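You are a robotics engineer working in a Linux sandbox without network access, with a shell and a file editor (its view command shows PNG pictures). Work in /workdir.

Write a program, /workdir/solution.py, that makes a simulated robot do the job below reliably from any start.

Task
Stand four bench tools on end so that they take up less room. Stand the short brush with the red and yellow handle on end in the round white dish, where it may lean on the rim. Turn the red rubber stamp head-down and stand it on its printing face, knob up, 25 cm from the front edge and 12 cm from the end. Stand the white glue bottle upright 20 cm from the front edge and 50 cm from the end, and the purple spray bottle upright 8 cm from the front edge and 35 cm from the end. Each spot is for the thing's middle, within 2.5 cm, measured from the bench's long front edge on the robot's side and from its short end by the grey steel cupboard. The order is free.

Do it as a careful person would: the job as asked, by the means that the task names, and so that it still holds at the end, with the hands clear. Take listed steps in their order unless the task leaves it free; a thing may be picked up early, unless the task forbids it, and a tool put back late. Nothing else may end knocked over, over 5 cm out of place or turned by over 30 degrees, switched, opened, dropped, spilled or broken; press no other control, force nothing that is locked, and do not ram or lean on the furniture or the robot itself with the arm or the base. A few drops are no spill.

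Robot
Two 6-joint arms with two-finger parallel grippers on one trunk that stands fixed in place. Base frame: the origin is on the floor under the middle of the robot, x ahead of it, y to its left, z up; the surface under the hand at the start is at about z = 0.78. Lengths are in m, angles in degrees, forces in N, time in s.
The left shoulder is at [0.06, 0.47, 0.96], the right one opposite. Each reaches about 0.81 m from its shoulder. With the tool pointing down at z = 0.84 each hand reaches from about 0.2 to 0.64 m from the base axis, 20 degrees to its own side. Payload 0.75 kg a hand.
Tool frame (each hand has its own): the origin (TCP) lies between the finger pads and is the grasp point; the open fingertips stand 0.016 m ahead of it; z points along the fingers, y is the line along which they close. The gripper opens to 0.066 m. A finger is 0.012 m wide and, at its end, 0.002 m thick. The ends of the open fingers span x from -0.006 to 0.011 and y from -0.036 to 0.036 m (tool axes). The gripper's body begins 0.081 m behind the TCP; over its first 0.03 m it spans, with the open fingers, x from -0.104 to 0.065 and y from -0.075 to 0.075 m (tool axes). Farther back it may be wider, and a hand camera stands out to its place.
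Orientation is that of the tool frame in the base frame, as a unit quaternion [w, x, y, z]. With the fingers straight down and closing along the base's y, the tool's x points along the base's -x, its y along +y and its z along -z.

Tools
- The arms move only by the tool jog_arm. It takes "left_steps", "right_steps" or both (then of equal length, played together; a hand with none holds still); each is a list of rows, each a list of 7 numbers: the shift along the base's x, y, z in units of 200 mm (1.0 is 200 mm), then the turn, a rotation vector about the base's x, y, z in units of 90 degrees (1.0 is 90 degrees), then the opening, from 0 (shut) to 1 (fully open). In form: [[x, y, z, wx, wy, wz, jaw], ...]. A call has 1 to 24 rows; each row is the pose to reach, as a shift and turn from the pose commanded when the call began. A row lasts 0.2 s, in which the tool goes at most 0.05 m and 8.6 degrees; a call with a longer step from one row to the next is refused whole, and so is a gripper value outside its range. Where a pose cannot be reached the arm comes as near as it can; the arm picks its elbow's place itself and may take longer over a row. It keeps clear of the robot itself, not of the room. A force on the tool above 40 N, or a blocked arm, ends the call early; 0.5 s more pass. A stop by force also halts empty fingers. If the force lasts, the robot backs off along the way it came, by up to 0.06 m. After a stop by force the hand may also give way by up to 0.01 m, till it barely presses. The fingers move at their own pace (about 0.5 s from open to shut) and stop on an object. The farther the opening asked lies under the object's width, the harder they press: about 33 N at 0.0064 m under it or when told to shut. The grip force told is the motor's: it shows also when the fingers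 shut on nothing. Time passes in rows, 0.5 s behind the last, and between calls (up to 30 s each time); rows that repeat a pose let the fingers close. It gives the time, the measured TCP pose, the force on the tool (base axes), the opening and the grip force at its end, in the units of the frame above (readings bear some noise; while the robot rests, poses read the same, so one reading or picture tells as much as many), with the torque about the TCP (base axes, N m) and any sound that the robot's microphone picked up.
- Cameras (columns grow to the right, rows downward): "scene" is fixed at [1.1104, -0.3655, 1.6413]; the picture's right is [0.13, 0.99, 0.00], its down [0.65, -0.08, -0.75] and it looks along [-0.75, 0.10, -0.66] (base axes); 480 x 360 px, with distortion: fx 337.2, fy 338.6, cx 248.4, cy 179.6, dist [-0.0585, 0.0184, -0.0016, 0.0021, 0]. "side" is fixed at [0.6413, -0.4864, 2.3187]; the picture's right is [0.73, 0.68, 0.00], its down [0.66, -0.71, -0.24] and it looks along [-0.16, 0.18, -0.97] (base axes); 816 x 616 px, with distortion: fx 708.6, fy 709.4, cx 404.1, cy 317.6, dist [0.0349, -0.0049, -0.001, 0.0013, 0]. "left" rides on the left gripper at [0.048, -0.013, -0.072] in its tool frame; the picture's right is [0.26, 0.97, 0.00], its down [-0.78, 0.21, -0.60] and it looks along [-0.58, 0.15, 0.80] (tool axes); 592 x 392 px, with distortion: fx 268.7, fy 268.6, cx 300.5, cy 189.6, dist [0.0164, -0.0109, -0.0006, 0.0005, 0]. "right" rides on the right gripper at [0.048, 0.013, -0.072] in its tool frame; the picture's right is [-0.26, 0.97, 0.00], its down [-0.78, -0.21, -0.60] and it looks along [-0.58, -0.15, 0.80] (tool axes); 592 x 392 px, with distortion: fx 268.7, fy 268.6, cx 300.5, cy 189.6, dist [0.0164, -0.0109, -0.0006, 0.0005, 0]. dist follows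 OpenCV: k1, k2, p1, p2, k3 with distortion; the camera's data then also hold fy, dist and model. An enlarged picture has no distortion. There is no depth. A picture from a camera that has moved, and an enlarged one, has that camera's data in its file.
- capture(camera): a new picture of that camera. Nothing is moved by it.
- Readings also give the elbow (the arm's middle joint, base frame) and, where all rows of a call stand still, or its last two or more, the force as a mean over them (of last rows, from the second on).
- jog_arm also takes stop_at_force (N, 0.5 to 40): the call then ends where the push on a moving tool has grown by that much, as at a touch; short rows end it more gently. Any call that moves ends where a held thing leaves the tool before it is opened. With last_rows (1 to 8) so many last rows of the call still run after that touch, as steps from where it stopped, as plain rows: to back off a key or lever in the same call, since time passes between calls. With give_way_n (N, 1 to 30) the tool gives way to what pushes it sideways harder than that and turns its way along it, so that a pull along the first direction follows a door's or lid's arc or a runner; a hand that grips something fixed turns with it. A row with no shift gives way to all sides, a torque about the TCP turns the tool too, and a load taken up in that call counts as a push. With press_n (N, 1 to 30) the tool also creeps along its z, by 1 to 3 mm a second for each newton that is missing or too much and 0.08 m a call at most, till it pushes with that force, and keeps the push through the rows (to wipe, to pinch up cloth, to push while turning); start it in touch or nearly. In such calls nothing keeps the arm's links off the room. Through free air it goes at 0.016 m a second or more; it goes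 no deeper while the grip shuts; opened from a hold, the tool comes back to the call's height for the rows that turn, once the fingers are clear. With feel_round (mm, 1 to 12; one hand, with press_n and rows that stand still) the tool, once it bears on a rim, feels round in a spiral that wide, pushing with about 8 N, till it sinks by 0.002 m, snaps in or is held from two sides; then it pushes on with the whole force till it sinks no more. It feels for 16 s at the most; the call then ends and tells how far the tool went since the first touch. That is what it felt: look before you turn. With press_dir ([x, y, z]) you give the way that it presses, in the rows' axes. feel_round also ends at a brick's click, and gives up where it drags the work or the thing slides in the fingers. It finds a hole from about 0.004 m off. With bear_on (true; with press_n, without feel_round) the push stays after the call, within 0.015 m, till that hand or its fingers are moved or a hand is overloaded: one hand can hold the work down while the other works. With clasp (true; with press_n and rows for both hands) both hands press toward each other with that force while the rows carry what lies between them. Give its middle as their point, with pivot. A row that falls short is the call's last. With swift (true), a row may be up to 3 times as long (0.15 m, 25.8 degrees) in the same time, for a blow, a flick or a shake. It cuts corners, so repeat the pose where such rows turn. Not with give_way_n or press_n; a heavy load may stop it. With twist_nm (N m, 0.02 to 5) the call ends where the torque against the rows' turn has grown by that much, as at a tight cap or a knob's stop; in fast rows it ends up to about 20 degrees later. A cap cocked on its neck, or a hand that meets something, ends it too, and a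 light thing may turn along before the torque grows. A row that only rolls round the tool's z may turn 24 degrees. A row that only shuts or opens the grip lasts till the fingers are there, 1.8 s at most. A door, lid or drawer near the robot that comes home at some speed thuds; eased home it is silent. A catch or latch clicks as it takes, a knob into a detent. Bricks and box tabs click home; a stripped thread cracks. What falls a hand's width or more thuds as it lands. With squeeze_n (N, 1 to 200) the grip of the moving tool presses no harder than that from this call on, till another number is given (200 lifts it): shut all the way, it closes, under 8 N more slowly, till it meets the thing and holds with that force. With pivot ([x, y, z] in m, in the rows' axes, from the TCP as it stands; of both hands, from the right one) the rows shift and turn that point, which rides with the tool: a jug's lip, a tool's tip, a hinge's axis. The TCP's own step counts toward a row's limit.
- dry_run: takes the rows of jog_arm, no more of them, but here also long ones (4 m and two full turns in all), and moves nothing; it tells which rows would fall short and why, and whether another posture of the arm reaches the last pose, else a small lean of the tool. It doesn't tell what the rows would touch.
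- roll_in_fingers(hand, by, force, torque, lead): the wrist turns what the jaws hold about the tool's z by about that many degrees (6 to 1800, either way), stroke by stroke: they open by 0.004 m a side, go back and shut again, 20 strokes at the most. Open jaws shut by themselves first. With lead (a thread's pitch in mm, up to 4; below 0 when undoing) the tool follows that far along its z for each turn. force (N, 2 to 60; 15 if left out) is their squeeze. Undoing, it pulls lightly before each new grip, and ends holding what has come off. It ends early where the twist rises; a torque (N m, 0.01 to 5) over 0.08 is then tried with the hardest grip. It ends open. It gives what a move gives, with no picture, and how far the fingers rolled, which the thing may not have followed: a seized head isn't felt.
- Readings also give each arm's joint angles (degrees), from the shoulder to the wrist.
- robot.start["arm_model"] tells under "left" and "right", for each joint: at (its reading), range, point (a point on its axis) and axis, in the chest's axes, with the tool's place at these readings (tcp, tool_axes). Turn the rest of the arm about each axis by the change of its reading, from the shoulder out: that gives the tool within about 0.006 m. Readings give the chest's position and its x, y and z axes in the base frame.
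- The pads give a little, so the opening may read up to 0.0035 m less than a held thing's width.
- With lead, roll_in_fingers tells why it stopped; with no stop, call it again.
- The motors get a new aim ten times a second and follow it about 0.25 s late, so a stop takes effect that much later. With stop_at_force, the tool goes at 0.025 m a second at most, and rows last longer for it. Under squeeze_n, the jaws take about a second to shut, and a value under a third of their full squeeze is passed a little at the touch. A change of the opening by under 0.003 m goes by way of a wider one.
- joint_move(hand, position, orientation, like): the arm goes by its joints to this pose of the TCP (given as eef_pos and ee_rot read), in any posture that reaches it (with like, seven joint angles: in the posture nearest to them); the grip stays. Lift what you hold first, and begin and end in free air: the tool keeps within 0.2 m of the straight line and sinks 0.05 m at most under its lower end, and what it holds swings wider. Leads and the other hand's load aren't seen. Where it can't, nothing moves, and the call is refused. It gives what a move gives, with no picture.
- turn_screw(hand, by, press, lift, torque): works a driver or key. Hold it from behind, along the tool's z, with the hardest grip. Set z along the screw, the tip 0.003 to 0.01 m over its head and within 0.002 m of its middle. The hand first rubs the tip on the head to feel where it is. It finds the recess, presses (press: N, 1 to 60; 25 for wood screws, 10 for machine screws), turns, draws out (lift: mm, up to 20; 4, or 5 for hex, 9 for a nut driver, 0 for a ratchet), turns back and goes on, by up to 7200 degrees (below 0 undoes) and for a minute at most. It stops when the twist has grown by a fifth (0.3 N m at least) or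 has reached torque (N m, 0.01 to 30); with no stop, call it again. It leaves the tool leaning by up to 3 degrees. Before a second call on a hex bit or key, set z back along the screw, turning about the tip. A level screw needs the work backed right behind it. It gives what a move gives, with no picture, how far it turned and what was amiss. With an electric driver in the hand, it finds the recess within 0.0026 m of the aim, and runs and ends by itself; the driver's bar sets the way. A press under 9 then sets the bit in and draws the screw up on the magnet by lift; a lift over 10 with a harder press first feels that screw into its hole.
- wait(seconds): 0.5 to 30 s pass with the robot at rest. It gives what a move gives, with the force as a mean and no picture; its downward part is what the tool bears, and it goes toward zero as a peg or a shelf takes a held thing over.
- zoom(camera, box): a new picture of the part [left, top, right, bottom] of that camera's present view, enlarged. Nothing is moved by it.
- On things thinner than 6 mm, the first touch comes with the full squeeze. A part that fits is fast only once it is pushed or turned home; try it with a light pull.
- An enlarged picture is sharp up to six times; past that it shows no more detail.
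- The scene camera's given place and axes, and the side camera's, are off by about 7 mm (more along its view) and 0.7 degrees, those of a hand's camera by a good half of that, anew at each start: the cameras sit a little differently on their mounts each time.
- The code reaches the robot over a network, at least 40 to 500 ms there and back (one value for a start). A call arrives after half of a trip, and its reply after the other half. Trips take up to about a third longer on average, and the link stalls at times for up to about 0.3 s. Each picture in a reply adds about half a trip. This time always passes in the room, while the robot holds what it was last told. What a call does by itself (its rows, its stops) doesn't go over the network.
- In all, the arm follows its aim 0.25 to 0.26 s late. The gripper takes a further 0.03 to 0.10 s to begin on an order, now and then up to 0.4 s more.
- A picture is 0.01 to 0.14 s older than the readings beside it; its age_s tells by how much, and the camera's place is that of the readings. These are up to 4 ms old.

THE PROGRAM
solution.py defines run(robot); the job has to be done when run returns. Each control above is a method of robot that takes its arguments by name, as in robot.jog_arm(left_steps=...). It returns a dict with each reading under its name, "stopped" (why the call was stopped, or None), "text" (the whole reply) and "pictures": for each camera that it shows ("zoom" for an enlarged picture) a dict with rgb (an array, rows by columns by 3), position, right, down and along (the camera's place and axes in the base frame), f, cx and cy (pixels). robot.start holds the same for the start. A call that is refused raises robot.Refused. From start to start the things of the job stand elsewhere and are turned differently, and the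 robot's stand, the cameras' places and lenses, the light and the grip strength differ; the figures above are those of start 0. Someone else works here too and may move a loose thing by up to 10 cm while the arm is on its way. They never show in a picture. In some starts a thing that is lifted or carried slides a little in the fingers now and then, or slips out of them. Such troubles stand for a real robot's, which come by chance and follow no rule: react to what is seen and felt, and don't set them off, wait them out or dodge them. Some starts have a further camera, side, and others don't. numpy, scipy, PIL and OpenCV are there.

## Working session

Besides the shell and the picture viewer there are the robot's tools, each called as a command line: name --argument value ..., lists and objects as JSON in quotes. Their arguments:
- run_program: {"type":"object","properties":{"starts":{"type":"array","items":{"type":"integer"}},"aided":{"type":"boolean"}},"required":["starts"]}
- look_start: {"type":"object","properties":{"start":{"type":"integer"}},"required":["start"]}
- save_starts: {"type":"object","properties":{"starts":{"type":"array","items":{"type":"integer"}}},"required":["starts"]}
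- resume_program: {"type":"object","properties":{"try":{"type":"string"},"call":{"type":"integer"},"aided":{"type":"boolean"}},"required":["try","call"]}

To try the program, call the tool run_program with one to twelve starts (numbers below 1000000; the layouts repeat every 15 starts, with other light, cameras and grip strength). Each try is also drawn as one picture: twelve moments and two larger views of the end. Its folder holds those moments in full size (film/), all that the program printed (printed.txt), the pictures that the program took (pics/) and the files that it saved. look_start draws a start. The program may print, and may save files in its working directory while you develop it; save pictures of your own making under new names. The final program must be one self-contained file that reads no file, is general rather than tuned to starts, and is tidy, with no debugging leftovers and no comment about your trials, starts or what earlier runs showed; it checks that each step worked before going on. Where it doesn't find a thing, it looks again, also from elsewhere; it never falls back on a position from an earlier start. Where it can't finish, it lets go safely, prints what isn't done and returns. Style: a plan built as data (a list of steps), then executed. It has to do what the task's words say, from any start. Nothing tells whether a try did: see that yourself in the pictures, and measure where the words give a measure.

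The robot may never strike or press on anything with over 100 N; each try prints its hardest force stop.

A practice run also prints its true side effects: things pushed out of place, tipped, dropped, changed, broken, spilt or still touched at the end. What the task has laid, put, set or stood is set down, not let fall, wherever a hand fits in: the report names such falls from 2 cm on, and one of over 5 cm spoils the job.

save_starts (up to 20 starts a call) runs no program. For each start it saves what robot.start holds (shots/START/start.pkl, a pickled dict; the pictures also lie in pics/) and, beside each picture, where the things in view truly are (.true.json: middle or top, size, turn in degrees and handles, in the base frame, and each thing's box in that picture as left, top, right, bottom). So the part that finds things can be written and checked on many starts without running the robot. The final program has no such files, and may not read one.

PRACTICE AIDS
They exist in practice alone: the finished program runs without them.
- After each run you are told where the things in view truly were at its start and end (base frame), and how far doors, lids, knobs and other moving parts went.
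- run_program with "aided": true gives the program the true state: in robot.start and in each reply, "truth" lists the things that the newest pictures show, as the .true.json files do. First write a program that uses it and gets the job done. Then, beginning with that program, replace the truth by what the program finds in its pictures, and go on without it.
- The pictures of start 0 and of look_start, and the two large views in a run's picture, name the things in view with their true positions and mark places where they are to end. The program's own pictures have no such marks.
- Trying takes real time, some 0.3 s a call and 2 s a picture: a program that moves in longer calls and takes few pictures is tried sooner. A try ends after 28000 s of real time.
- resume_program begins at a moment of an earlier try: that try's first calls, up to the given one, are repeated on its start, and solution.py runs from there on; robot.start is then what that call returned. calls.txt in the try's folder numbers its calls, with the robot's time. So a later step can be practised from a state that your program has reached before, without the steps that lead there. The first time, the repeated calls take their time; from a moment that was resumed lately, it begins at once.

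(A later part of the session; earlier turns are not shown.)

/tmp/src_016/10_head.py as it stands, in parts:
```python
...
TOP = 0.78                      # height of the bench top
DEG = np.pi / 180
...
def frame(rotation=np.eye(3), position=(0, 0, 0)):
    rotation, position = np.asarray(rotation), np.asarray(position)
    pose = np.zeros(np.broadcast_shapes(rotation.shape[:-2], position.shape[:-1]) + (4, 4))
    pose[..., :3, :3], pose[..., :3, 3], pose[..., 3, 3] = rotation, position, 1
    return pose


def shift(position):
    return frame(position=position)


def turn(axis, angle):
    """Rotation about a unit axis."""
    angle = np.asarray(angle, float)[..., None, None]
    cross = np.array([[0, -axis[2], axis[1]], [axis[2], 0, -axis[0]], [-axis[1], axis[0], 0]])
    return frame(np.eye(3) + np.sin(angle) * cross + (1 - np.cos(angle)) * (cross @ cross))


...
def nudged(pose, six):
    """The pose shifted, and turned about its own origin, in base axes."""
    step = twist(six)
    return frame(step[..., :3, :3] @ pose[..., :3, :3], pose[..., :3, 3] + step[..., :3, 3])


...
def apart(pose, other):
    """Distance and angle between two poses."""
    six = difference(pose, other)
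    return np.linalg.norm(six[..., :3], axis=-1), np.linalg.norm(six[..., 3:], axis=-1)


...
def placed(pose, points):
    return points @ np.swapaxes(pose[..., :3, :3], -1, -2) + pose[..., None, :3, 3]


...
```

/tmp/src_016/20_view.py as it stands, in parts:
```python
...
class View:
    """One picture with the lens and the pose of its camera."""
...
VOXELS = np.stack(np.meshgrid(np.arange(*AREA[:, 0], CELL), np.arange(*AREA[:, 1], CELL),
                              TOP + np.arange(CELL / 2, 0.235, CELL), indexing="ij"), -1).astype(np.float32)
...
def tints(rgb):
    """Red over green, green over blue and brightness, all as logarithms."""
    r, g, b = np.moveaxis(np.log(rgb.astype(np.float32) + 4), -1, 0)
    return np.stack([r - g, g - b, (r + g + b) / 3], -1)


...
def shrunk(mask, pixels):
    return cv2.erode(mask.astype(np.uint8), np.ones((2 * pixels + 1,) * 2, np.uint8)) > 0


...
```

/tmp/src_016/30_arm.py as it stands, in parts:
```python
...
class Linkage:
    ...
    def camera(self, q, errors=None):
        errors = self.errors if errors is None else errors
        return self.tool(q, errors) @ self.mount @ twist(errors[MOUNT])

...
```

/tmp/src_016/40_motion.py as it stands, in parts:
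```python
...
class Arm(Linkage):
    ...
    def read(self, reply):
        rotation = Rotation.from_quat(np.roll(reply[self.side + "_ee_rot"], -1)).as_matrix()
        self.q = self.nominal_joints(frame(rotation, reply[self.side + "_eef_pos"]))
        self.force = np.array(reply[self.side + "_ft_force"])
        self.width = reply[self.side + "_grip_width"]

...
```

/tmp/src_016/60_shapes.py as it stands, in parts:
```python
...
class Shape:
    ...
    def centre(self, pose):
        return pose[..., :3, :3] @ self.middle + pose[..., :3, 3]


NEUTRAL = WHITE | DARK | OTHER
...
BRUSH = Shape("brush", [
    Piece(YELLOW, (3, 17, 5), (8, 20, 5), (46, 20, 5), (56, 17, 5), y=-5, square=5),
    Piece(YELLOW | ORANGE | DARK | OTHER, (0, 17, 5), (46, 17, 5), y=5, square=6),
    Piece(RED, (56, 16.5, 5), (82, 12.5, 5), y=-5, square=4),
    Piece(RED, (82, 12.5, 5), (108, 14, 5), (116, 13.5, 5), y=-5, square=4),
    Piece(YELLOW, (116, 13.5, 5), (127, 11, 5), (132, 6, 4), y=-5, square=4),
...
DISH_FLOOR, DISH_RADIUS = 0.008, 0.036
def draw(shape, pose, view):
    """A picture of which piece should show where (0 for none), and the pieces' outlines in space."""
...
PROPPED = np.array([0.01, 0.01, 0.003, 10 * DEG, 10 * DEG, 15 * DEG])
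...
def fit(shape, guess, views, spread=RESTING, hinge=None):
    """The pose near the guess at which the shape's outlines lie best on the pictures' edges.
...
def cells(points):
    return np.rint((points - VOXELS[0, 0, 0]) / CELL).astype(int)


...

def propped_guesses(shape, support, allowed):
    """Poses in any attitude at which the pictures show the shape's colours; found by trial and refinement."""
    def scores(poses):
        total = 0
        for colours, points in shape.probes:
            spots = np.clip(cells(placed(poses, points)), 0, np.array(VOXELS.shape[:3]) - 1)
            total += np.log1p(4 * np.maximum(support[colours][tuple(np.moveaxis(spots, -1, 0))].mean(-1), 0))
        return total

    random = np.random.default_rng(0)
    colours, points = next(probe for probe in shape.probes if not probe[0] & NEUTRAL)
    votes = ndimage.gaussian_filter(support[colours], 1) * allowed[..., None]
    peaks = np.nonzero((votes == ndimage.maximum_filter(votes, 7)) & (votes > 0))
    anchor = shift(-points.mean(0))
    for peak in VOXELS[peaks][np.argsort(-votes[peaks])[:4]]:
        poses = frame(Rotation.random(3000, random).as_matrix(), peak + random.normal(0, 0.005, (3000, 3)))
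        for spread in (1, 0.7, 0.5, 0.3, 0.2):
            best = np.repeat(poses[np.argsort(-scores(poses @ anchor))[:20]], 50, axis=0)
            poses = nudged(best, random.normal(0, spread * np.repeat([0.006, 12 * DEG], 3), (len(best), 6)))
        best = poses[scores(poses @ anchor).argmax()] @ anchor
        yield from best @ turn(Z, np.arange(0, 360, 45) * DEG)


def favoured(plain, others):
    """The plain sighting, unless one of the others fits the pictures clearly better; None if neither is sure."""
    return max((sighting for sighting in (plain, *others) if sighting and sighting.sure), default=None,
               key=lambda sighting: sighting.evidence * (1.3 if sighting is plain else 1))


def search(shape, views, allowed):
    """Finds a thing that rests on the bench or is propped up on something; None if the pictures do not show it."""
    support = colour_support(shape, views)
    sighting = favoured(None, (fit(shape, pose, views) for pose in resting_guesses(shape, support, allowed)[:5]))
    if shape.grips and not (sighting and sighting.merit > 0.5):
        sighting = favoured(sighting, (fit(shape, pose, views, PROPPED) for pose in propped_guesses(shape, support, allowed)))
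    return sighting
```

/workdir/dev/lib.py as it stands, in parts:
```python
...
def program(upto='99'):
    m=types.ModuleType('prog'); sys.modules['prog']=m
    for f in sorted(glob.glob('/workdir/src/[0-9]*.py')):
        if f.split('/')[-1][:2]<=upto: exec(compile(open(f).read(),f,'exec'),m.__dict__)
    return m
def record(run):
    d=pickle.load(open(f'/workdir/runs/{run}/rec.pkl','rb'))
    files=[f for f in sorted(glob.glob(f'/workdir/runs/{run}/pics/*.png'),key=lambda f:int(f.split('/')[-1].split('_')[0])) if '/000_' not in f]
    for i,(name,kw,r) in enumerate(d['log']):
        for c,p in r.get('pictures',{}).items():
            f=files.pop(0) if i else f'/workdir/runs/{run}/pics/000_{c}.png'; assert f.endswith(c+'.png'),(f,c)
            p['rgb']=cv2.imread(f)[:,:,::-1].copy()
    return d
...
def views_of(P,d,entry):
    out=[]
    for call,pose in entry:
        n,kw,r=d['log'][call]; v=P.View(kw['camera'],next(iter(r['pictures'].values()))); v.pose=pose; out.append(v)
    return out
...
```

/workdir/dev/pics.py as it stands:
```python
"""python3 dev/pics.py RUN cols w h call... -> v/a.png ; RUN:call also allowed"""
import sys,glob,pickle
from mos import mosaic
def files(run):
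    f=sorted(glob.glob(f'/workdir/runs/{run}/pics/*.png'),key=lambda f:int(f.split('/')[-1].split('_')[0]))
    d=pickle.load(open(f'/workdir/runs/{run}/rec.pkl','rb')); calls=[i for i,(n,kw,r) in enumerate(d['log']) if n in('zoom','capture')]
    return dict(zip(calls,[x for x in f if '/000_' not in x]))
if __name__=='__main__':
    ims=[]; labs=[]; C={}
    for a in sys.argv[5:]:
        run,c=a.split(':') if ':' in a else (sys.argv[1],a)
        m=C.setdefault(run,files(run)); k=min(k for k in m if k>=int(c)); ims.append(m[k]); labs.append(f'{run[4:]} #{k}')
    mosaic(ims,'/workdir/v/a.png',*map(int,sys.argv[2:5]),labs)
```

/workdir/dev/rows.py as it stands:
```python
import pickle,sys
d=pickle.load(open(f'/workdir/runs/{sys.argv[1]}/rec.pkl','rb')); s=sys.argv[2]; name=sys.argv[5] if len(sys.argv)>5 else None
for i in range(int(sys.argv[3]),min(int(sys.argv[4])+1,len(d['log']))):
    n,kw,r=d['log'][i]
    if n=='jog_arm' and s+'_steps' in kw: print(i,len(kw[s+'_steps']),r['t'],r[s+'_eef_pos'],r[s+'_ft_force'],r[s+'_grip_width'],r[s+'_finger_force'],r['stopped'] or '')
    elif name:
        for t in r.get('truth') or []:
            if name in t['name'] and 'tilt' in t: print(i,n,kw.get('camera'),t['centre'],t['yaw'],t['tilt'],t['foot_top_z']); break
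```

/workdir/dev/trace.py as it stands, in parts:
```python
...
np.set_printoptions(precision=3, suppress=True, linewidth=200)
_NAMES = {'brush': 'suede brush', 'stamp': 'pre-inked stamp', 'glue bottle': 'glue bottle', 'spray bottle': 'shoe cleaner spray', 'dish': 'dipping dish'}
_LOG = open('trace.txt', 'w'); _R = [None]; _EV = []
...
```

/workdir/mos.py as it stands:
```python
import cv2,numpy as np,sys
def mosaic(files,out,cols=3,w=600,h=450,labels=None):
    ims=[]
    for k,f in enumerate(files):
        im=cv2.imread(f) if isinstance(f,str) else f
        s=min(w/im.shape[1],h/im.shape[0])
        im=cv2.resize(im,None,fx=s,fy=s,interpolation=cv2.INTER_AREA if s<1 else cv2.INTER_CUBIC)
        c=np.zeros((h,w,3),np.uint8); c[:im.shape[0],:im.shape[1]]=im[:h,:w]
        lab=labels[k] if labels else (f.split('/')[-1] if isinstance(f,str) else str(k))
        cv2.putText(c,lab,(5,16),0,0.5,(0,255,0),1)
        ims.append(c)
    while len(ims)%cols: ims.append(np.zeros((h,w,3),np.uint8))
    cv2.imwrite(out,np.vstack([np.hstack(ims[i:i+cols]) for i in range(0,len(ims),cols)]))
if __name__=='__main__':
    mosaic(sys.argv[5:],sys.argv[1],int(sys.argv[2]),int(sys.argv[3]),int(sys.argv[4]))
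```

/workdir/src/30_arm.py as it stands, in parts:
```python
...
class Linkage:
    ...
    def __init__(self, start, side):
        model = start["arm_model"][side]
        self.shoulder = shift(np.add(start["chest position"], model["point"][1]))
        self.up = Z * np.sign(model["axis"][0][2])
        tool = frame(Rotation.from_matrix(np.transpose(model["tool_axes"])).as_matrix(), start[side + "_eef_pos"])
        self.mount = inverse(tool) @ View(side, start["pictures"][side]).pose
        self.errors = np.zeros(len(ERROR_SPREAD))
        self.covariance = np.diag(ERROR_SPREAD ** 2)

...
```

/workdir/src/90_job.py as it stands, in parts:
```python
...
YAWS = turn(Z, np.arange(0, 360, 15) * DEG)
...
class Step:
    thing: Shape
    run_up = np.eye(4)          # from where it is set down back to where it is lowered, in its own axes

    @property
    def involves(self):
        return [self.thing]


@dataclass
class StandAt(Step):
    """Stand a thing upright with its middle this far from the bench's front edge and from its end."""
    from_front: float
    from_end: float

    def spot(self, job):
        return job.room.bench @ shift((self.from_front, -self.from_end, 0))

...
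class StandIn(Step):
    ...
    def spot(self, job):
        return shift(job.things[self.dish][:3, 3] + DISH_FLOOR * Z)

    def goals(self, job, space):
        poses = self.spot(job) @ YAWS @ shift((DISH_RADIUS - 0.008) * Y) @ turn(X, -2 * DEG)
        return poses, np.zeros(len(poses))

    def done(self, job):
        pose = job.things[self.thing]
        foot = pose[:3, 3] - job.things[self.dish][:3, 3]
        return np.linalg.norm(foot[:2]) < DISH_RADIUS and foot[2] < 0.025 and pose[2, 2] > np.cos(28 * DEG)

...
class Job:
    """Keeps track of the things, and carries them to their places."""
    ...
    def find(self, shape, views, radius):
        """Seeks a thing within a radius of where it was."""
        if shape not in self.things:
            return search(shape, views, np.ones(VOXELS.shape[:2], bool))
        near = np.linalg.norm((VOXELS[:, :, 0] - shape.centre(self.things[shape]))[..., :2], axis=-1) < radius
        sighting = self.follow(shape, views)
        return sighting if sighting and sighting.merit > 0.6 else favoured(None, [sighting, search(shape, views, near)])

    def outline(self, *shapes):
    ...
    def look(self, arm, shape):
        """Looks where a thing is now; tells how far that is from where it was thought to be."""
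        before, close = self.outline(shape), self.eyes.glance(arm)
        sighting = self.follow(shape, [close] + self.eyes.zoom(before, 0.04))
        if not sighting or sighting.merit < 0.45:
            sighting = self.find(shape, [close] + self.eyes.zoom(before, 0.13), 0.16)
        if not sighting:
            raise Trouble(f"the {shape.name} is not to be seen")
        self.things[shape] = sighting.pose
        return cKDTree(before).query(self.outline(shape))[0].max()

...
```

```bash
cd /workdir; cat > /tmp/f1.py <<'E'
import sys; sys.path.insert(0,'/workdir')
from dev.lib import *
P=program()
def true_pose(t):
    y=np.radians(t['yaw']); u=np.array([np.cos(y),np.sin(y),0]); a=np.radians(t['tilt']); Z=np.array([0,0,1.])
    z=-u*abs(np.cos(a))+Z*np.sin(a); yy=u*np.sin(a)*(1 if t['tilt']<=90 else -1)+Z*np.cos(a)
    R=np.c_[np.cross(yy,z),yy,z]; return P.frame(R,np.array(t['centre'])-R@P.BRUSH.middle)
cases=[]
for run in ['015_start11','015_start12','016_start15','016_start17','016_start41']:
    d=record(run); T=None; truth={}; shut={}
    jaw=1
    for i,(n,kw,r) in enumerate(d['log']):
        for t in r.get('truth') or []:
            if t['name']=='suede brush': T=t
        if n=='jog_arm': jaw=next(iter(kw.values()))[-1][-1]
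        truth[i]=T; shut[i]=jaw==0
    seen=set(); last=None
    for call,name,guess,pose,views,a in d.get('fits',[]):
        if name!='brush' or call in seen or shut[call] or len(views)>3: continue
        if not any(d['log'][c][0]=='capture' for c,_ in views): continue
        if not (a and len(a)==1 and a[0][0]==0.01): continue
        seen.add(call); t=truth[call]
        if not(20<t['tilt']<60 or 120<t['tilt']<165): continue
        vs=views_of(P,d,views)
        for v in vs: v.__dict__.pop('voxel_pixels',None)
        cases.append(dict(run=run,call=call,guess=guess,true=true_pose(t),tilt=t['tilt'],views=[dict(v.__dict__) for v in vs]))
    del d
pickle.dump(cases,open('/tmp/fallen.pkl','wb')); print(len(cases))
E
python3 /tmp/f1.py; cat > /tmp/f2.py <<'E'
import sys,time; sys.path.insert(0,'/workdir')
from dev.lib import *
P=program(); B=P.BRUSH
def load():
    cases=pickle.load(open('/tmp/fallen.pkl','rb'))
    for c in cases:
        vs=[]
        for dd in c['views']:
            v=P.View.__new__(P.View); v.__dict__.update(dd); vs.append(v)
        c['views']=vs
    return cases
def sg(s,c): return 'none' if s is None else 'e%3d s%.2f b%.2f d%2.0f a%3.0f'%(s.edges,s.share,s.bare,np.linalg.norm(B.centre(s.pose)-B.centre(c['true']))*1e3,np.degrees(P.apart(s.pose,c['true'])[1]))
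if __name__=='__main__':
  for c in load():
    vs=c['views']; near=np.linalg.norm((P.VOXELS[:,:,0]-B.centre(c['guess']))[...,:2],axis=-1)<0.16
    flip=c['true']@P.turn(P.Z,np.pi)
    s=P.search(B,vs,near)
    for v in vs: v.__dict__.pop('voxel_pixels',None)
    print(c['run'][2:],c['call'],c['tilt'],len(vs),'| true',sg(P.fit(B,c['true'],vs,P.PROPPED),c),'| flip',sg(P.fit(B,flip,vs,P.PROPPED),c),'| search',sg(s,c),flush=True)
E
time python3 /tmp/f2.py
```

```text
64
5_start11 91 155 3 | true e166 s0.87 b0.00 d 2 a  2 | flip e140 s0.74 b0.01 d 3 a178 | search e160 s0.82 b0.00 d 4 a  3
5_start11 93 155 3 | true e173 s0.90 b0.01 d 3 a  1 | flip e154 s0.75 b0.01 d 4 a179 | search e166 s0.89 b0.00 d 3 a  3
5_start12 89 155 3 | true e152 s0.80 b0.01 d 2 a  0 | flip e126 s0.68 b0.01 d 6 a179 | search e 91 s0.50 b0.01 d18 a174
5_start12 91 155 3 | true e192 s0.84 b0.01 d 2 a  1 | flip e159 s0.72 b0.01 d 5 a179 | search e136 s0.58 b0.02 d19 a172
6_start15 150 155 2 | true e 91 s0.81 b0.00 d 2 a  1 | flip e 82 s0.84 b0.00 d 6 a180 | search e 48 s0.62 b0.01 d61 a179
6_start15 346 155 2 | true e167 s0.89 b0.01 d 3 a  1 | flip e132 s0.69 b0.01 d 3 a179 | search e154 s0.83 b0.01 d 3 a  9
6_start15 349 155 2 | true e128 s0.86 b0.01 d 3 a  2 | flip e100 s0.71 b0.01 d 2 a179 | search e 35 s0.90 b0.00 d139 a 38
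6_start15 590 30 2 | true e164 s0.78 b0.01 d 3 a  2 | flip e132 s0.71 b0.01 d 6 a176 | search e164 s0.77 b0.01 d 3 a  2
6_start15 591 30 2 | true e163 s0.74 b0.01 d 3 a  2 | flip e130 s0.64 b0.01 d 6 a177 | search none
6_start15 668 30 2 | true e171 s0.82 b0.01 d 3 a  3 | flip e140 s0.79 b0.01 d 6 a176 | search e155 s0.78 b0.01 d11 a179
6_start15 671 30 2 | true e141 s0.81 b0.01 d 3 a  3 | flip e122 s0.79 b0.01 d 6 a178 | search e136 s0.77 b0.01 d 5 a 19
6_start15 722 30 2 | true e166 s0.83 b0.01 d 2 a  2 | flip e150 s0.79 b0.01 d 7 a177 | search e158 s0.78 b0.00 d 3 a 14
6_start15 725 30 2 | true e147 s0.83 b0.01 d 3 a  3 | flip e124 s0.78 b0.01 d 6 a177 | search e 80 s0.48 b0.02 d19 a179
6_start15 759 31 2 | true e180 s0.87 b0.01 d 3 a  3 | flip e148 s0.75 b0.02 d 6 a179 | search e173 s0.78 b0.01 d 6 a 16
6_start15 760 31 2 | true e175 s0.82 b0.01 d 3 a  4 | flip e153 s0.74 b0.01 d 6 a179 | search e168 s0.80 b0.01 d 2 a 17
6_start15 846 31 2 | true e149 s0.82 b0.01 d 3 a  3 | flip e121 s0.73 b0.01 d 4 a179 | search e 85 s0.45 b0.03 d28 a166
6_start15 849 31 2 | true e136 s0.80 b0.01 d 3 a  3 | flip e115 s0.73 b0.02 d 4 a179 | search e 78 s0.48 b0.01 d33 a158
6_start15 977 30 2 | true e142 s0.86 b0.01 d 3 a  5 | flip e111 s0.69 b0.01 d 3 a180 | search e103 s0.58 b0.01 d22 a169
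6_start15 978 30 2 | true e145 s0.85 b0.01 d 3 a  5 | flip e123 s0.69 b0.01 d 3 a179 | search e113 s0.67 b0.01 d18 a175
6_start15 984 30 2 | true e149 s0.84 b0.01 d 3 a  2 | flip e122 s0.71 b0.01 d 5 a178 | search e119 s0.66 b0.01 d 8 a163
6_start15 987 30 2 | true e120 s0.74 b0.01 d 3 a  2 | flip e108 s0.74 b0.02 d 4 a178 | search e 73 s0.51 b0.00 d32 a156
6_start15 1059 155 2 | true e172 s0.91 b0.01 d 4 a  2 | flip e127 s0.64 b0.01 d 7 a177 | search e168 s0.91 b0.01 d 4 a  1
6_start15 1060 155 2 | true e168 s0.86 b0.01 d 4 a  3 | flip e138 s0.67 b0.01 d 7 a178 | search e164 s0.87 b0.01 d 5 a  2
6_start15 1070 155 2 | true e191 s0.95 b0.01 d 4 a  2 | flip e146 s0.78 b0.01 d 5 a177 | search e179 s0.84 b0.01 d10 a176
6_start15 1073 155 2 | true e150 s0.91 b0.01 d 4 a  2 | flip e125 s0.81 b0.01 d 5 a178 | search e130 s0.72 b0.01 d14 a168
6_start15 1145 30 2 | true e101 s0.79 b0.02 d 4 a  2 | flip e 77 s0.55 b0.01 d 5 a179 | search e 59 s0.67 b0.00 d55 a 37
6_start15 1146 30 2 | true e101 s0.79 b0.01 d 4 a  3 | flip e 75 s0.54 b0.01 d 4 a179 | search e 55 s0.65 b0.00 d55 a 37
6_start15 1155 30 2 | true e143 s0.85 b0.02 d 2 a  1 | flip e102 s0.53 b0.02 d 4 a179 | search e145 s0.84 b0.02 d 3 a  4
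6_start15 1156 30 2 | true e144 s0.85 b0.02 d 2 a  1 | flip e106 s0.57 b0.02 d 4 a179 | search e145 s0.86 b0.02 d 3 a  1
6_start15 1161 30 2 | true e152 s0.78 b0.02 d 3 a  2 | flip e127 s0.69 b0.03 d 5 a178 | search e152 s0.79 b0.02 d 3 a  4
6_start15 1164 30 2 | true e132 s0.72 b0.03 d 3 a  2 | flip e 98 s0.58 b0.04 d 4 a180 | search e131 s0.71 b0.03 d 3 a  4
6_start15 1190 31 2 | true e167 s0.87 b0.01 d 3 a  2 | flip e142 s0.74 b0.01 d 7 a176 | search e157 s0.76 b0.00 d10 a176
6_start15 1191 31 2 | true e164 s0.86 b0.01 d 4 a  2 | flip e149 s0.74 b0.01 d 7 a176 | search e151 s0.80 b0.01 d 3 a 14
6_start15 1201 31 2 | true e142 s0.82 b0.00 d 3 a  2 | flip e117 s0.73 b0.01 d 5 a176 | search e140 s0.80 b0.00 d 4 a  4
6_start15 1204 31 2 | true e125 s0.77 b0.01 d 3 a  1 | flip e110 s0.73 b0.01 d 5 a177 | search e124 s0.77 b0.01 d 3 a  4
6_start15 1270 30 2 | true e107 s0.85 b0.00 d 3 a  2 | flip e 98 s0.76 b0.01 d 3 a179 | search e 82 s0.60 b0.03 d41 a167
6_start15 1271 30 2 | true e110 s0.83 b0.01 d 3 a  3 | flip e 97 s0.75 b0.02 d 2 a179 | search e106 s0.80 b0.01 d 4 a  8
6_start15 1279 30 2 | true e163 s0.79 b0.01 d 3 a  2 | flip e158 s0.82 b0.01 d 7 a178 | search e168 s0.82 b0.01 d 2 a 13
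6_start15 1282 30 2 | true e123 s0.77 b0.01 d 3 a  2 | flip e115 s0.74 b0.02 d 5 a179 | search e 38 s0.51 b0.00 d232 a 83
6_start15 1353 31 2 | true e140 s0.85 b0.00 d 3 a  5 | flip e115 s0.71 b0.01 d 3 a179 | search e105 s0.65 b0.00 d14 a 29
6_start15 1354 31 2 | true e140 s0.80 b0.01 d 3 a  5 | flip e122 s0.71 b0.01 d 3 a179 | search e 95 s0.59 b0.01 d20 a159
6_start15 1364 31 2 | true e159 s0.81 b0.01 d 3 a  2 | flip e152 s0.80 b0.01 d 6 a179 | search e152 s0.77 b0.01 d 4 a 11
6_start15 1365 31 2 | true e157 s0.79 b0.01 d 3 a  2 | flip e143 s0.74 b0.01 d 5 a179 | search e 89 s0.48 b0.03 d22 a172
6_start15 1411 31 2 | true e133 s0.71 b0.01 d 2 a  1 | flip e122 s0.69 b0.02 d 6 a179 | search e 96 s0.59 b0.01 d16 a 14
6_start15 1412 31 2 | true e150 s0.76 b0.02 d 2 a  1 | flip e133 s0.71 b0.02 d 6 a180 | search e100 s0.57 b0.02 d16 a 15
6_start15 1420 31 2 | true e129 s0.80 b0.01 d 3 a  4 | flip e116 s0.76 b0.01 d 4 a179 | search e 93 s0.57 b0.01 d23 a176
6_start15 1428 31 2 | true e161 s0.83 b0.01 d 3 a  2 | flip e155 s0.81 b0.01 d 6 a180 | search e 57 s0.63 b0.02 d194 a 52
6_start15 1431 31 2 | true e147 s0.82 b0.02 d 2 a  2 | flip e143 s0.79 b0.01 d 6 a180 | search e 46 s0.72 b0.05 d169 a166
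6_start15 1463 30 2 | true e163 s0.84 b0.01 d 4 a  1 | flip e127 s0.68 b0.03 d 6 a177 | search e161 s0.77 b0.01 d10 a174
6_start15 1464 30 2 | true e167 s0.86 b0.01 d 4 a  1 | flip e131 s0.69 b0.03 d 6 a177 | search e161 s0.79 b0.01 d10 a180
6_start17 93 31 3 | true e222 s0.81 b0.01 d 3 a  3 | flip e180 s0.75 b0.01 d 5 a180 | search e190 s0.75 b0.01 d28 a173
6_start17 95 31 3 | true e235 s0.85 b0.00 d 2 a  3 | flip e186 s0.77 b0.00 d 5 a180 | search e195 s0.78 b0.01 d28 a179
6_start17 107 31 3 | true e235 s0.80 b0.00 d 3 a  3 | flip e210 s0.76 b0.00 d 6 a178 | search e234 s0.83 b0.00 d 4 a 26
6_start17 111 31 3 | true e224 s0.82 b0.00 d 3 a  3 | flip e197 s0.77 b0.01 d 7 a178 | search e217 s0.80 b0.00 d10 a163
6_start17 144 155 3 | true e197 s0.79 b0.01 d 3 a  1 | flip e150 s0.62 b0.01 d 6 a176 | search e198 s0.80 b0.01 d 3 a  2
6_start17 146 155 3 | true e199 s0.79 b0.01 d 2 a  1 | flip e159 s0.64 b0.01 d 7 a177 | search e198 s0.81 b0.01 d 3 a  4
6_start17 157 155 3 | true e236 s0.90 b0.01 d 3 a  0 | flip e185 s0.71 b0.01 d 7 a178 | search e234 s0.89 b0.01 d 2 a  2
6_start17 161 155 3 | true e200 s0.82 b0.01 d 2 a  1 | flip e157 s0.64 b0.01 d 7 a180 | search e200 s0.82 b0.01 d 2 a  4
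6_start17 224 155 3 | true e268 s0.91 b0.01 d 3 a  1 | flip e213 s0.71 b0.01 d 7 a177 | search e263 s0.91 b0.01 d 3 a  2
6_start17 228 155 3 | true e220 s0.81 b0.01 d 3 a  1 | flip e172 s0.59 b0.01 d 7 a177 | search e215 s0.81 b0.01 d 3 a  4
6_start41 91 30 3 | true e210 s0.91 b0.01 d 2 a  1 | flip e166 s0.75 b0.01 d 5 a179 | search e202 s0.91 b0.00 d 2 a  4
6_start41 93 30 3 | true e203 s0.91 b0.01 d 2 a  1 | flip e167 s0.75 b0.01 d 5 a179 | search e201 s0.89 b0.00 d 3 a  3
6_start41 104 30 3 | true e247 s0.87 b0.01 d 2 a  1 | flip e207 s0.75 b0.01 d 5 a179 | search e252 s0.88 b0.01 d 2 a  1
6_start41 108 30 3 | true e212 s0.93 b0.01 d 2 a  1 | flip e170 s0.74 b0.01 d 4 a179 | search e208 s0.93 b0.01 d 3 a  1
real	2m4.343s
user	1m59.052s
sys	0m4.667s
```

```bash
cd /workdir; python3 - <<'E'
p='src/60_shapes.py'; s=open(p).read()
old=s[s.index('def propped_guesses'):s.index('def favoured')]
new='''def propped_guesses(shape, support, allowed):
    """Poses in any attitude at which the pictures show the shape's colours; found by trial and refinement."""
    def scores(poses):
        total = 0
        for colours, points in shape.probes:
            spots = np.clip(cells(placed(poses, points)), 0, np.array(VOXELS.shape[:3]) - 1)
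            total += np.log1p(4 * np.maximum(support[colours][tuple(np.moveaxis(spots, -1, 0))].mean(-1), 0))
        return total

    random = np.random.default_rng(0)
    colours = next(colours for colours, _ in shape.probes if not colours & NEUTRAL)
    votes = ndimage.gaussian_filter(support[colours], 1)[..., 2:14].max(2) * allowed
    peaks = np.nonzero((votes == ndimage.maximum_filter(votes, 7)) & (votes > 0))
    for peak in VOXELS[:, :, 0][peaks][np.argsort(-votes[peaks])[:4]]:
        poses = frame(Rotation.random(5000, random).as_matrix(), peak + random.normal(0, 0.025, (5000, 3)))
        for spread in (1, 0.7, 0.5, 0.3, 0.2, 0):
            poses[:, 2, 3] += TOP + 0.004 - placed(poses, shape.corners[::3] - shape.middle)[..., 2].min(1)
            best = np.repeat(poses[np.argsort(-scores(poses @ shift(-shape.middle)))[:20]], 50, axis=0)
            poses = nudged(best, random.normal(0, spread * np.repeat([0.006, 12 * DEG], 3), (len(best), 6)))
        yield poses[0] @ shift(-shape.middle)


'''
s=s.replace(old,new)
s=s.replace('''        sighting = favoured(sighting, (fit(shape, pose, views, PROPPED) for pose in propped_guesses(shape, support, allowed)))
    return sighting
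''','''        propped = rolled(shape, propped_guesses(shape, support, allowed), views)
        sighting = favoured(sighting, [propped and rolled(shape, [propped.pose], views)])
    return sighting
''')
s=s.replace('''def search(shape''','''def rolled(shape, guesses, views):
    """The best fit of a propped thing whose turn about its own axis is not known."""
    rolls = turn(Z, np.arange(0, 360, 30) * DEG)
    return favoured(None, (fit(shape, guess @ roll, views, PROPPED) for guess in guesses for roll in rolls))


def search(shape''')
open(p,'w').write(s)
E
cat > /tmp/f3.py <<'E'
import sys; sys.path.insert(0,'/tmp')
from f2 import *
k=int(sys.argv[1]); ok=n=0
for c in load()[k::2]:
    vs=c['views']; near=np.linalg.norm((P.VOXELS[:,:,0]-B.centre(c['guess']))[...,:2],axis=-1)<0.16
    t=time.time(); s=P.search(B,vs,near); t=time.time()-t
    for v in vs: v.__dict__.pop('voxel_pixels',None)
    good=s and np.linalg.norm(B.centre(s.pose)-B.centre(c['true']))<0.007 and P.apart(s.pose,c['true'])[1]<0.18
    n+=1; ok+=bool(good)
    if not good: print(c['run'][2:],c['call'],c['tilt'],len(vs),'| true',sg(P.fit(B,c['true'],vs,P.PROPPED),c),'| search',sg(s,c),'%.1fs'%t,flush=True)
print(ok,'of',n)
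E
export OMP_NUM_THREADS=1 OPENBLAS_NUM_THREADS=1; time (python3 /tmp/f3.py 0 > /tmp/o0 & python3 /tmp/f3.py 1 > /tmp/o1; wait); cat /tmp/o0 /tmp/o1
```

```text
6_start15 150 155 2 | true e 91 s0.81 b0.00 d 2 a  1 | search e 48 s0.62 b0.01 d61 a179 1.4s
6_start15 849 31 2 | true e136 s0.80 b0.01 d 3 a  3 | search e 85 s0.50 b0.01 d25 a174 2.2s
6_start15 978 30 2 | true e145 s0.85 b0.01 d 3 a  5 | search e122 s0.76 b0.01 d15 a174 1.9s
6_start15 987 30 2 | true e120 s0.74 b0.01 d 3 a  2 | search e 74 s0.57 b0.00 d28 a 39 1.8s
6_start15 1146 30 2 | true e101 s0.79 b0.01 d 4 a  3 | search e 55 s0.65 b0.00 d55 a 37 0.9s
6_start15 1271 30 2 | true e110 s0.83 b0.01 d 3 a  3 | search e109 s0.81 b0.01 d12 a175 2.6s
6_start15 1282 30 2 | true e123 s0.77 b0.01 d 3 a  2 | search none 1.6s
6_start15 1354 31 2 | true e140 s0.80 b0.01 d 3 a  5 | search e112 s0.65 b0.01 d20 a165 1.8s
6_start15 1428 31 2 | true e161 s0.83 b0.01 d 3 a  2 | search e161 s0.83 b0.01 d 7 a179 2.3s
6_start17 93 31 3 | true e222 s0.81 b0.01 d 3 a  3 | search e237 s0.88 b0.01 d10 a155 2.8s
6_start17 107 31 3 | true e235 s0.80 b0.00 d 3 a  3 | search e240 s0.81 b0.00 d12 a178 2.7s
21 of 32
6_start15 722 30 2 | true e166 s0.83 b0.01 d 2 a  2 | search e169 s0.81 b0.00 d 3 a 11 3.1s
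6_start15 846 31 2 | true e149 s0.82 b0.01 d 3 a  3 | search e 80 s0.43 b0.03 d28 a153 1.8s
6_start15 977 30 2 | true e142 s0.86 b0.01 d 3 a  5 | search e134 s0.79 b0.01 d13 a151 2.0s
6_start15 984 30 2 | true e149 s0.84 b0.01 d 3 a  2 | search e153 s0.83 b0.01 d10 a172 2.1s
6_start15 1145 30 2 | true e101 s0.79 b0.02 d 4 a  2 | search e 59 s0.67 b0.00 d55 a 37 0.9s
6_start15 1190 31 2 | true e167 s0.87 b0.01 d 3 a  2 | search e159 s0.79 b0.00 d10 a179 2.0s
6_start15 1270 30 2 | true e107 s0.85 b0.00 d 3 a  2 | search e114 s0.86 b0.01 d 7 a 13 2.7s
6_start15 1353 31 2 | true e140 s0.85 b0.00 d 3 a  5 | search e114 s0.65 b0.00 d21 a162 2.0s
6_start15 1420 31 2 | true e129 s0.80 b0.01 d 3 a  4 | search e118 s0.73 b0.01 d22 a179 1.9s
6_start15 1431 31 2 | true e147 s0.82 b0.02 d 2 a  2 | search e145 s0.79 b0.01 d 1 a 11 2.2s
6_start17 95 31 3 | true e235 s0.85 b0.00 d 2 a  3 | search e246 s0.89 b0.00 d12 a162 3.4s
6_start17 111 31 3 | true e224 s0.82 b0.00 d 3 a  3 | search e227 s0.81 b0.00 d12 a176 3.3s
20 of 32
real	1m24.598s
user	2m35.565s
sys	0m5.368s
```

```bash
cd /workdir; awk '{n=substr($1,2)+0} n>=148 && n<=176' runs/016_start17/trace.txt | grep -v "stops so far" | cut -c1-220; python3 dev/rows.py 016_start17 left 162 174; python3 dev/pics.py 016_start17 3 420 320 166 167 168
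```

```text
#148 review bare 0.00 0.01 0.01 0.05 0.04
#148 PLAN brush left final cost 2.0 at [0,-14,114] tilt 65
#152   travel left [59,45,43,3,88,-96] off [1,-2,0]
#154 review bare 0.04 0.01 0.01 0.01 0.04
#155   glance match 44/56 [1,0,0] [1,1,0]
#157   follow brush e234 s0.89 b0.01 c[380,-5,822] tilt 65 | err [2,2,-1] true tilt 155 foot 6
#157   look moved 3
#159   glance match 24/36 [0,0,0] [0,0,0]
#161   follow brush e199 s0.84 b0.01 c[380,-6,822] tilt 65 | err [2,1,-1] true tilt 155 foot 6
#161   look moved 0
#163   grasp w26.5 off [0,0,-1]
#166   glance match 24/32 [0,0,0] [0,0,0]
#168   in hand e184 s0.82 b0.01 change [1,-1,-5] [1,3,0] c[377,-7,834] tilt 61 | err [2,2,-1] true tilt 152 foot 15 w26.6
#170 !! send Trouble('stopped in row 7 (left hand): the force on the tool passed its limit at 40 N (the readings are from after the stop); the commanded pose is now the measured one')
#170 !! travel Trouble('stopped in row 7 (left hand): the force on the tool passed its limit at 40 N (the readings are from after the stop); the commanded pose is now the measured one')
#172   lower True 52.6/-9 60.2/6 68.4/-10 tip 170.7
#172 GAVE UP
#173 !! perform Trouble('the pose is out of reach')
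#176   travel left [-20,-30,90,0,100,0] off [-4,-3,18]
162 5 264.2 [0.3414, -0.0264, 0.8582] [3.7, -8.0, 5.8] 0.0498 0.2 
163 3 265.8 [0.3409, -0.0266, 0.8577] [4.8, -8.8, 8.4] 0.0265 33.3 
164 5 267.4 [0.3386, -0.0242, 0.8692] [-1.0, 2.7, -10.3] 0.0266 32.6 
165 2 268.4 [0.3412, -0.0265, 0.8774] [-2.1, 3.0, -8.8] 0.0266 33.1 
169 8 272.3 [0.3405, -0.0252, 0.9577] [-15.7, 28.4, -9.8] 0.0266 33.0 
170 18 274.2 [0.3415, -0.0227, 0.9526] [-15.2, 24.4, -8.8] 0.0266 33.0 stopped in row 7 (left hand): the force on the tool passed its limit at 40 N (the readings are from after the stop); the commanded pose is now the measured one
171 2 275.1 [0.342, -0.0251, 0.9602] [20.3, -32.3, 6.0] 0.0266 33.2 
172 2 276.1 [0.3421, -0.0264, 0.9684] [-7.7, 12.9, -9.9] 0.0266 32.7 
173 3 277.5 [0.3426, -0.0274, 0.9755] [13.6, -21.5, 7.7] 0.0497 0.1 
174 18 282.1 [0.3551, 0.3103, 1.1745] [13.0, -6.9, 11.6] 0.0497 0.1 
```

View /workdir/v/a.png

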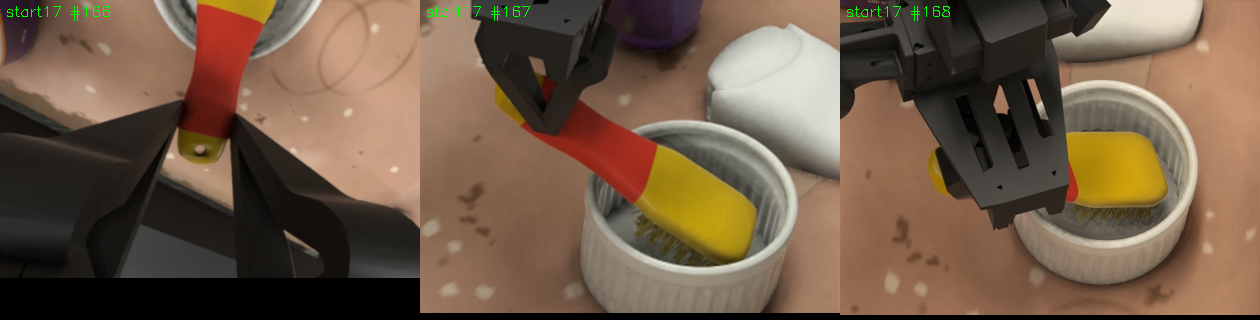

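```bash
cd /workdir; python3 - <<'E'
import glob,pickle,numpy as np
R=[]; stops=[]
for run in sorted(glob.glob('runs/01[3-7]_*')):
    try: d=pickle.load(open(run+'/rec.pkl','rb'))
    except Exception: continue
    for i,(n,kw,r) in enumerate(d['log']):
        if n=='jog_arm' and 'refused' not in r:
            s=next(iter(kw))[:-6]; q=r[s+'_joint angles']; F=np.linalg.norm(r[s+'_ft_force'])
            R.append((q[3],q[5],F,r[s+'_eef_pos'][2],len(kw[s+'_steps'])))
            if r['stopped']: stops.append((run[5:],i,q,round(F),r['stopped'][:70]))
R=np.array(R); free=R[R[:,4]>3]
for col,name,edges in((0,'elbow',[0,25,28,31,35,40,45,55,70,100,180]),(1,'wrist',[0,17,20,25,30,40,60,130])):
    for a,b in zip(edges,edges[1:]):
        m=(abs(free[:,col])>=a)&(abs(free[:,col])<b)
        if m.sum(): print(name,a,b,m.sum(),np.percentile(free[m,2],[50,90,100]).round(0))
for s in stops: print(s)
E
```

```text
elbow 0 25 2 [20. 26. 28.]
elbow 25 28 5 [17. 27. 32.]
elbow 28 31 2 [33. 36. 36.]
elbow 31 35 20 [31. 34. 38.]
elbow 35 40 100 [26. 33. 37.]
elbow 40 45 220 [23. 32. 37.]
elbow 45 55 605 [20. 28. 37.]
elbow 55 70 380 [18. 28. 33.]
elbow 70 100 1783 [15. 20. 30.]
elbow 100 180 768 [12. 15. 24.]
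wrist 17 20 2 [5. 6. 6.]
wrist 20 25 7 [13. 15. 18.]
wrist 25 30 68 [16. 20. 23.]
wrist 30 40 135 [13. 19. 24.]
wrist 40 60 442 [11. 18. 26.]
wrist 60 130 3231 [15. 27. 38.]
('014_start2', 62, [59.7, 26.5, 0.0, 106.1, 9.1, 26.0, -19.3], 3, 'stopped in row 1 (right hand): the held thing left the tool; the comma')
('015_start13', 460, [-18.5, 3.4, 0.0, 75.2, 1.0, 88.8, 2.5], 11, 'stopped in row 12 (right hand): the held thing left the tool; the comm')
('015_start9', 350, [18.1, 31.5, 0.0, 96.1, 49.2, 57.3, -113.9], 9, 'stopped in row 1 (left hand): the held thing left the tool; the comman')
('016_start15', 62, [58.2, 22.6, 0.0, 96.9, 7.9, 50.5, 111.4], 9, 'stopped in row 18 (right hand): the held thing left the tool; the comm')
('016_start15', 390, [54.3, -4.4, 0.0, 134.5, -57.3, 34.0, 97.8], 4, 'stopped in row 10 (right hand): the held thing left the tool; the comm')
('016_start15', 676, [50.0, 48.2, 0.0, 50.7, 12.0, 91.2, 38.4], 20, 'stopped in row 2 (right hand): the held thing left the tool; the comma')
('016_start15', 891, [56.3, 0.8, 0.0, 119.4, -38.0, 64.6, 113.5], 7, 'stopped in row 12 (right hand): the held thing left the tool; the comm')
('016_start17', 170, [58.7, 48.6, 0.0, 34.3, 4.5, 95.6, -98.3], 30, 'stopped in row 7 (left hand): the force on the tool passed its limit a')
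```

```bash
cd /workdir; python3 - <<'E'
import glob,pickle,numpy as np
for run in sorted(glob.glob('runs/01[3-7]_*')):
    try: d=pickle.load(open(run+'/rec.pkl','rb'))
    except Exception: continue
    out=[]
    for i,(n,kw,r) in enumerate(d['log']):
        if n=='jog_arm' and 'refused' not in r:
            s=next(iter(kw))[:-6]; q=r[s+'_joint angles']; F=np.linalg.norm(r[s+'_ft_force'])
            if F>32.5: out.append(f"#{i}{s[0]} q1={q[1]:.0f} q3={q[3]:.0f} F{F:.0f}")
    if out: print(run[5:],'; '.join(out)[:200])
E
```

```text
014_start1 #209l q1=30 q3=44 F33
014_start2 #183l q1=33 q3=43 F33; #190l q1=34 q3=38 F36; #191l q1=40 q3=32 F36
014_start3 #30r q1=35 q3=40 F33; #88r q1=51 q3=44 F33; #221l q1=47 q3=41 F34; #240l q1=54 q3=51 F33; #270l q1=54 q3=51 F34
014_start5 #160l q1=36 q3=45 F37; #161l q1=35 q3=56 F33; #172l q1=37 q3=36 F36; #179l q1=40 q3=27 F34
014_start6 #122r q1=40 q3=38 F33
015_start10 #188r q1=35 q3=40 F33; #372l q1=34 q3=39 F33; #392l q1=59 q3=43 F39; #396l q1=55 q3=49 F33; #411l q1=55 q3=38 F35
015_start11 #300l q1=56 q3=46 F33
015_start12 #244l q1=35 q3=57 F34; #437l q1=35 q3=40 F33
015_start13 #221l q1=33 q3=59 F34; #237r q1=38 q3=39 F35; #298r q1=36 q3=54 F33; #302r q1=34 q3=57 F33; #318r q1=40 q3=31 F33; #319r q1=38 q3=38 F36; #335r q1=39 q3=36 F36; #380r q1=37 q3=36 F37; #402r q1=38 q3=3
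015_start14 #257l q1=53 q3=52 F34
016_start15 #347r q1=50 q3=48 F33; #762r q1=40 q3=43 F34; #794r q1=36 q3=40 F36; #952r q1=46 q3=34 F34; #953r q1=47 q3=50 F33; #1076l q1=65 q3=37 F33; #1180l q1=56 q3=29 F36; #1371r q1=37 q3=38 F36; #1384r q1=39 
016_start16 #305l q1=35 q3=55 F33; #322l q1=38 q3=33 F36
016_start17 #13l q1=35 q3=40 F34; #152l q1=44 q3=44 F37; #169l q1=49 q3=32 F34; #171l q1=48 q3=34 F39; #219l q1=49 q3=37 F36; #348l q1=35 q3=46 F37; #365l q1=35 q3=40 F34; #548l q1=35 q3=38 F33
016_start41 #171r q1=39 q3=54 F34; #254l q1=56 q3=47 F33
016_start42 #153l q1=37 q3=33 F34
017_start3 #27r q1=35 q3=40 F33
```

```bash
cd /workdir; python3 - <<'E'
import pickle
d=pickle.load(open('runs/017_start4/rec.pkl','rb')); m=d['log'][0][2]['arm_model']['left']; print(m['range'])
def sub(p,pairs):
    s=open(p).read()
    for a,b in pairs:
        assert s.count(a)==1,(p,a,s.count(a)); s=s.replace(a,b)
    open(p,'w').write(s)
sub('src/90_job.py',[
('''        return [self.thing]


@dataclass
class StandAt''','''        return [self.thing]

    def mishaps(self, job):
        """Poses other than on the bench in which the thing may end if it tips."""
        return []


@dataclass
class StandAt'''),
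('''        return poses, np.zeros(len(poses))
''','''        return poses, np.zeros(len(poses))

    def mishaps(self, job):
        slid = [shift((0, way * (DISH_RADIUS - 0.004), 0.008)) @ turn(X, way * 62 * DEG) for way in (1, -1)]
        return [self.spot(job) @ yaw @ pose for yaw in YAWS for pose in slid if self.dish in job.things]
'''),
('''        return sighting if sighting and sighting.merit > 0.6 else favoured(None, [sighting, search(shape, views, near)])
''','''        if sighting and sighting.plain:
            return sighting
        tipped = favoured(None, (fit(shape, pose, views, PROPPED)
                                 for step in self.agenda if step.thing is shape for pose in step.mishaps(self)))
        return favoured(None, [sighting, favoured(tipped, [search(shape, views, near)])])
'''),
('''        if not sighting or sighting.merit < 0.45:''','''        if not (sighting and sighting.plain):'''),
])
sub('src/60_shapes.py',[
('''    @property
    def merit(self):''','''    @property
    def plain(self):
        return self.edges > 50 and self.merit > 0.6

    @property
    def merit(self):'''),
('''not (sighting and sighting.merit > 0.5):''','''not (sighting and sighting.evidence > 150 and sighting.merit > 0.5):'''),
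('''def favoured(plain, others):
    """The plain sighting, unless''','''def favoured(likely, others):
    """The likely sighting, unless'''),
('for sighting in (plain, *others)','for sighting in (likely, *others)'),('if sighting is plain else','if sighting is likely else'),
])
E
cat > /tmp/f4.py <<'E'
import sys; sys.path.insert(0,'/tmp')
from f2 import *
k=int(sys.argv[1]); ok=n=0; D={}
for c in load()[k::2]:
    if c['run'] not in D:
        T=None; D[c['run']]={}
        for i,(nm,kw,r) in enumerate(pickle.load(open(f"/workdir/runs/{c['run']}/rec.pkl",'rb'))['log']):
            for t in r.get('truth') or []:
                if t['name']=='dipping dish': T=t
            D[c['run']][i]=T
    job=P.Job.__new__(P.Job); job.agenda=P.PLAN; dish=np.array(D[c['run']][c['call']]['centre'])+np.random.normal(0,0.003,3); dish[2]=0.78
    job.things={B:c['guess'],P.DISH:P.shift(dish)}
    vs=c['views']; t=time.time(); s=job.find(B,vs,0.16); t=time.time()-t
    for v in vs: v.__dict__.pop('voxel_pixels',None)
    good=s and np.linalg.norm(B.centre(s.pose)-B.centre(c['true']))<0.007 and P.apart(s.pose,c['true'])[1]<0.18
    n+=1; ok+=bool(good)
    if not good: print(c['run'][2:],c['call'],c['tilt'],len(vs),'| guess a%.0f'%np.degrees(P.apart(c['guess'],c['true'])[1]),'| true',sg(P.fit(B,c['true'],vs,P.PROPPED),c),'| find',sg(s,c),'%.1fs'%t,flush=True)
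print(ok,'of',n)
E
export OMP_NUM_THREADS=1 OPENBLAS_NUM_THREADS=1; time (python3 /tmp/f4.py 0 > /tmp/o0 & python3 /tmp/f4.py 1 > /tmp/o1; wait); cat /tmp/o0 /tmp/o1
```

```text
[[-175.0, 175.0], [-104.0, 70.0], [0.0, 0.0], [2.0, 178.0], [-175.0, 175.0], [-105.0, 126.0], [-175.0, 175.0]]
6_start15 987 30 2 | guess a177 | true e120 s0.74 b0.01 d 3 a  2 | find e118 s0.72 b0.01 d13 a180 0.1s
6_start17 93 31 3 | guess a47 | true e222 s0.81 b0.01 d 3 a  3 | find e224 s0.87 b0.01 d 9 a177 4.6s
6_start17 107 31 3 | guess a179 | true e235 s0.80 b0.00 d 3 a  3 | find e196 s0.72 b0.00 d24 a179 0.1s
29 of 32
6_start15 984 30 2 | guess a175 | true e149 s0.84 b0.01 d 3 a  2 | find e126 s0.68 b0.02 d15 a177 0.1s
6_start15 1364 31 2 | guess a159 | true e159 s0.81 b0.01 d 3 a  2 | find e164 s0.83 b0.01 d 7 a177 3.7s
6_start15 1420 31 2 | guess a15 | true e129 s0.80 b0.01 d 3 a  4 | find e109 s0.71 b0.01 d10 a  3 0.1s
6_start17 111 31 3 | guess a179 | true e224 s0.82 b0.00 d 3 a  3 | find e191 s0.68 b0.00 d20 a179 0.1s
28 of 32
real	1m20.584s
user	2m30.452s
sys	0m3.633s
```

```bash
cd /workdir; cat > /tmp/f5.py <<'E'
import sys; sys.path.insert(0,'/tmp')
from f2 import *
for c in load()[::4]:
    s=P.fit(B,c['true'],c['views'],P.PROPPED); out=[]
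    for v in c['views']:
        cv=P.draw(B,s.pose,v)[0]; m=P.shrunk(cv==(2 if c['tilt']<90 else 1),2); h=P.shrunk(cv==5,1)
        if m.sum()<50: continue
        t=P.tints(cv2.GaussianBlur(v.rgb,(0,0),0.7))-v.tint; y=m&(v.colours==P.YELLOW); yh=h&(v.colours==P.YELLOW)
        if y.sum()>20: out.append('%s Y%.2f br%5.2f(%.2f) tip%5.2f'%(v.camera[:2],y.sum()/m.sum(),np.median(t[y][:,2]),t[y][:,2].std(),np.median(t[yh][:,2]) if yh.sum()>5 else np.nan))
    print(c['run'][2:],c['call'],'bristles' if c['tilt']<90 else 'smooth  ',' | '.join(out))
E
python3 /tmp/f5.py
```

```text
5_start11 91 smooth   sc Y0.96 br-0.36(0.11) tip-0.30 | si Y0.99 br-0.39(0.06) tip-0.52
6_start15 150 smooth   sc Y0.84 br-0.14(0.13) tip-0.08
6_start15 591 bristles ri Y0.95 br-0.32(0.09) tip-0.24 | sc Y0.71 br-1.11(0.33) tip-0.24
6_start15 725 bristles ri Y0.98 br-0.82(0.14) tip-0.36 | sc Y0.71 br-1.22(0.40) tip  nan
6_start15 849 bristles ri Y0.98 br-0.54(0.14) tip-0.07 | sc Y0.70 br-1.13(0.28) tip-0.42
6_start15 987 bristles ri Y0.97 br-0.59(0.15) tip-0.14 | sc Y0.68 br-1.17(0.30) tip-0.26
6_start15 1073 smooth   le Y1.00 br-0.62(0.12) tip 0.04 | sc Y0.42 br-0.57(0.29) tip-0.27
6_start15 1156 bristles le Y0.87 br-0.68(0.13) tip-0.66 | sc Y0.83 br-0.87(0.19) tip-0.33
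6_start15 1191 bristles le Y0.98 br-0.73(0.15) tip-0.10 | sc Y0.86 br-0.95(0.24) tip-0.34
6_start15 1271 bristles sc Y0.68 br-1.10(0.26) tip-0.23
6_start15 1354 bristles ri Y0.98 br-0.49(0.15) tip-0.08 | sc Y0.66 br-1.12(0.30) tip  nan
6_start15 1412 bristles le Y0.95 br-0.51(0.11) tip-0.65 | sc Y0.68 br-1.07(0.29) tip-0.35
6_start15 1463 bristles le Y0.91 br-0.74(0.19) tip 0.04 | sc Y0.91 br-0.96(0.21) tip-0.56
6_start17 107 bristles le Y1.00 br-0.88(0.12) tip-0.24 | sc Y0.67 br-0.81(0.26) tip-0.25 | si Y0.70 br-0.61(0.26) tip-0.22
6_start17 157 smooth   le Y1.00 br-0.43(0.04) tip-0.56 | sc Y0.91 br-0.26(0.13) tip-0.45 | si Y0.97 br-0.28(0.09) tip-0.49
6_start41 91 bristles sc Y0.89 br-0.75(0.19) tip-0.44 | si Y0.93 br-0.52(0.28) tip-0.29
```

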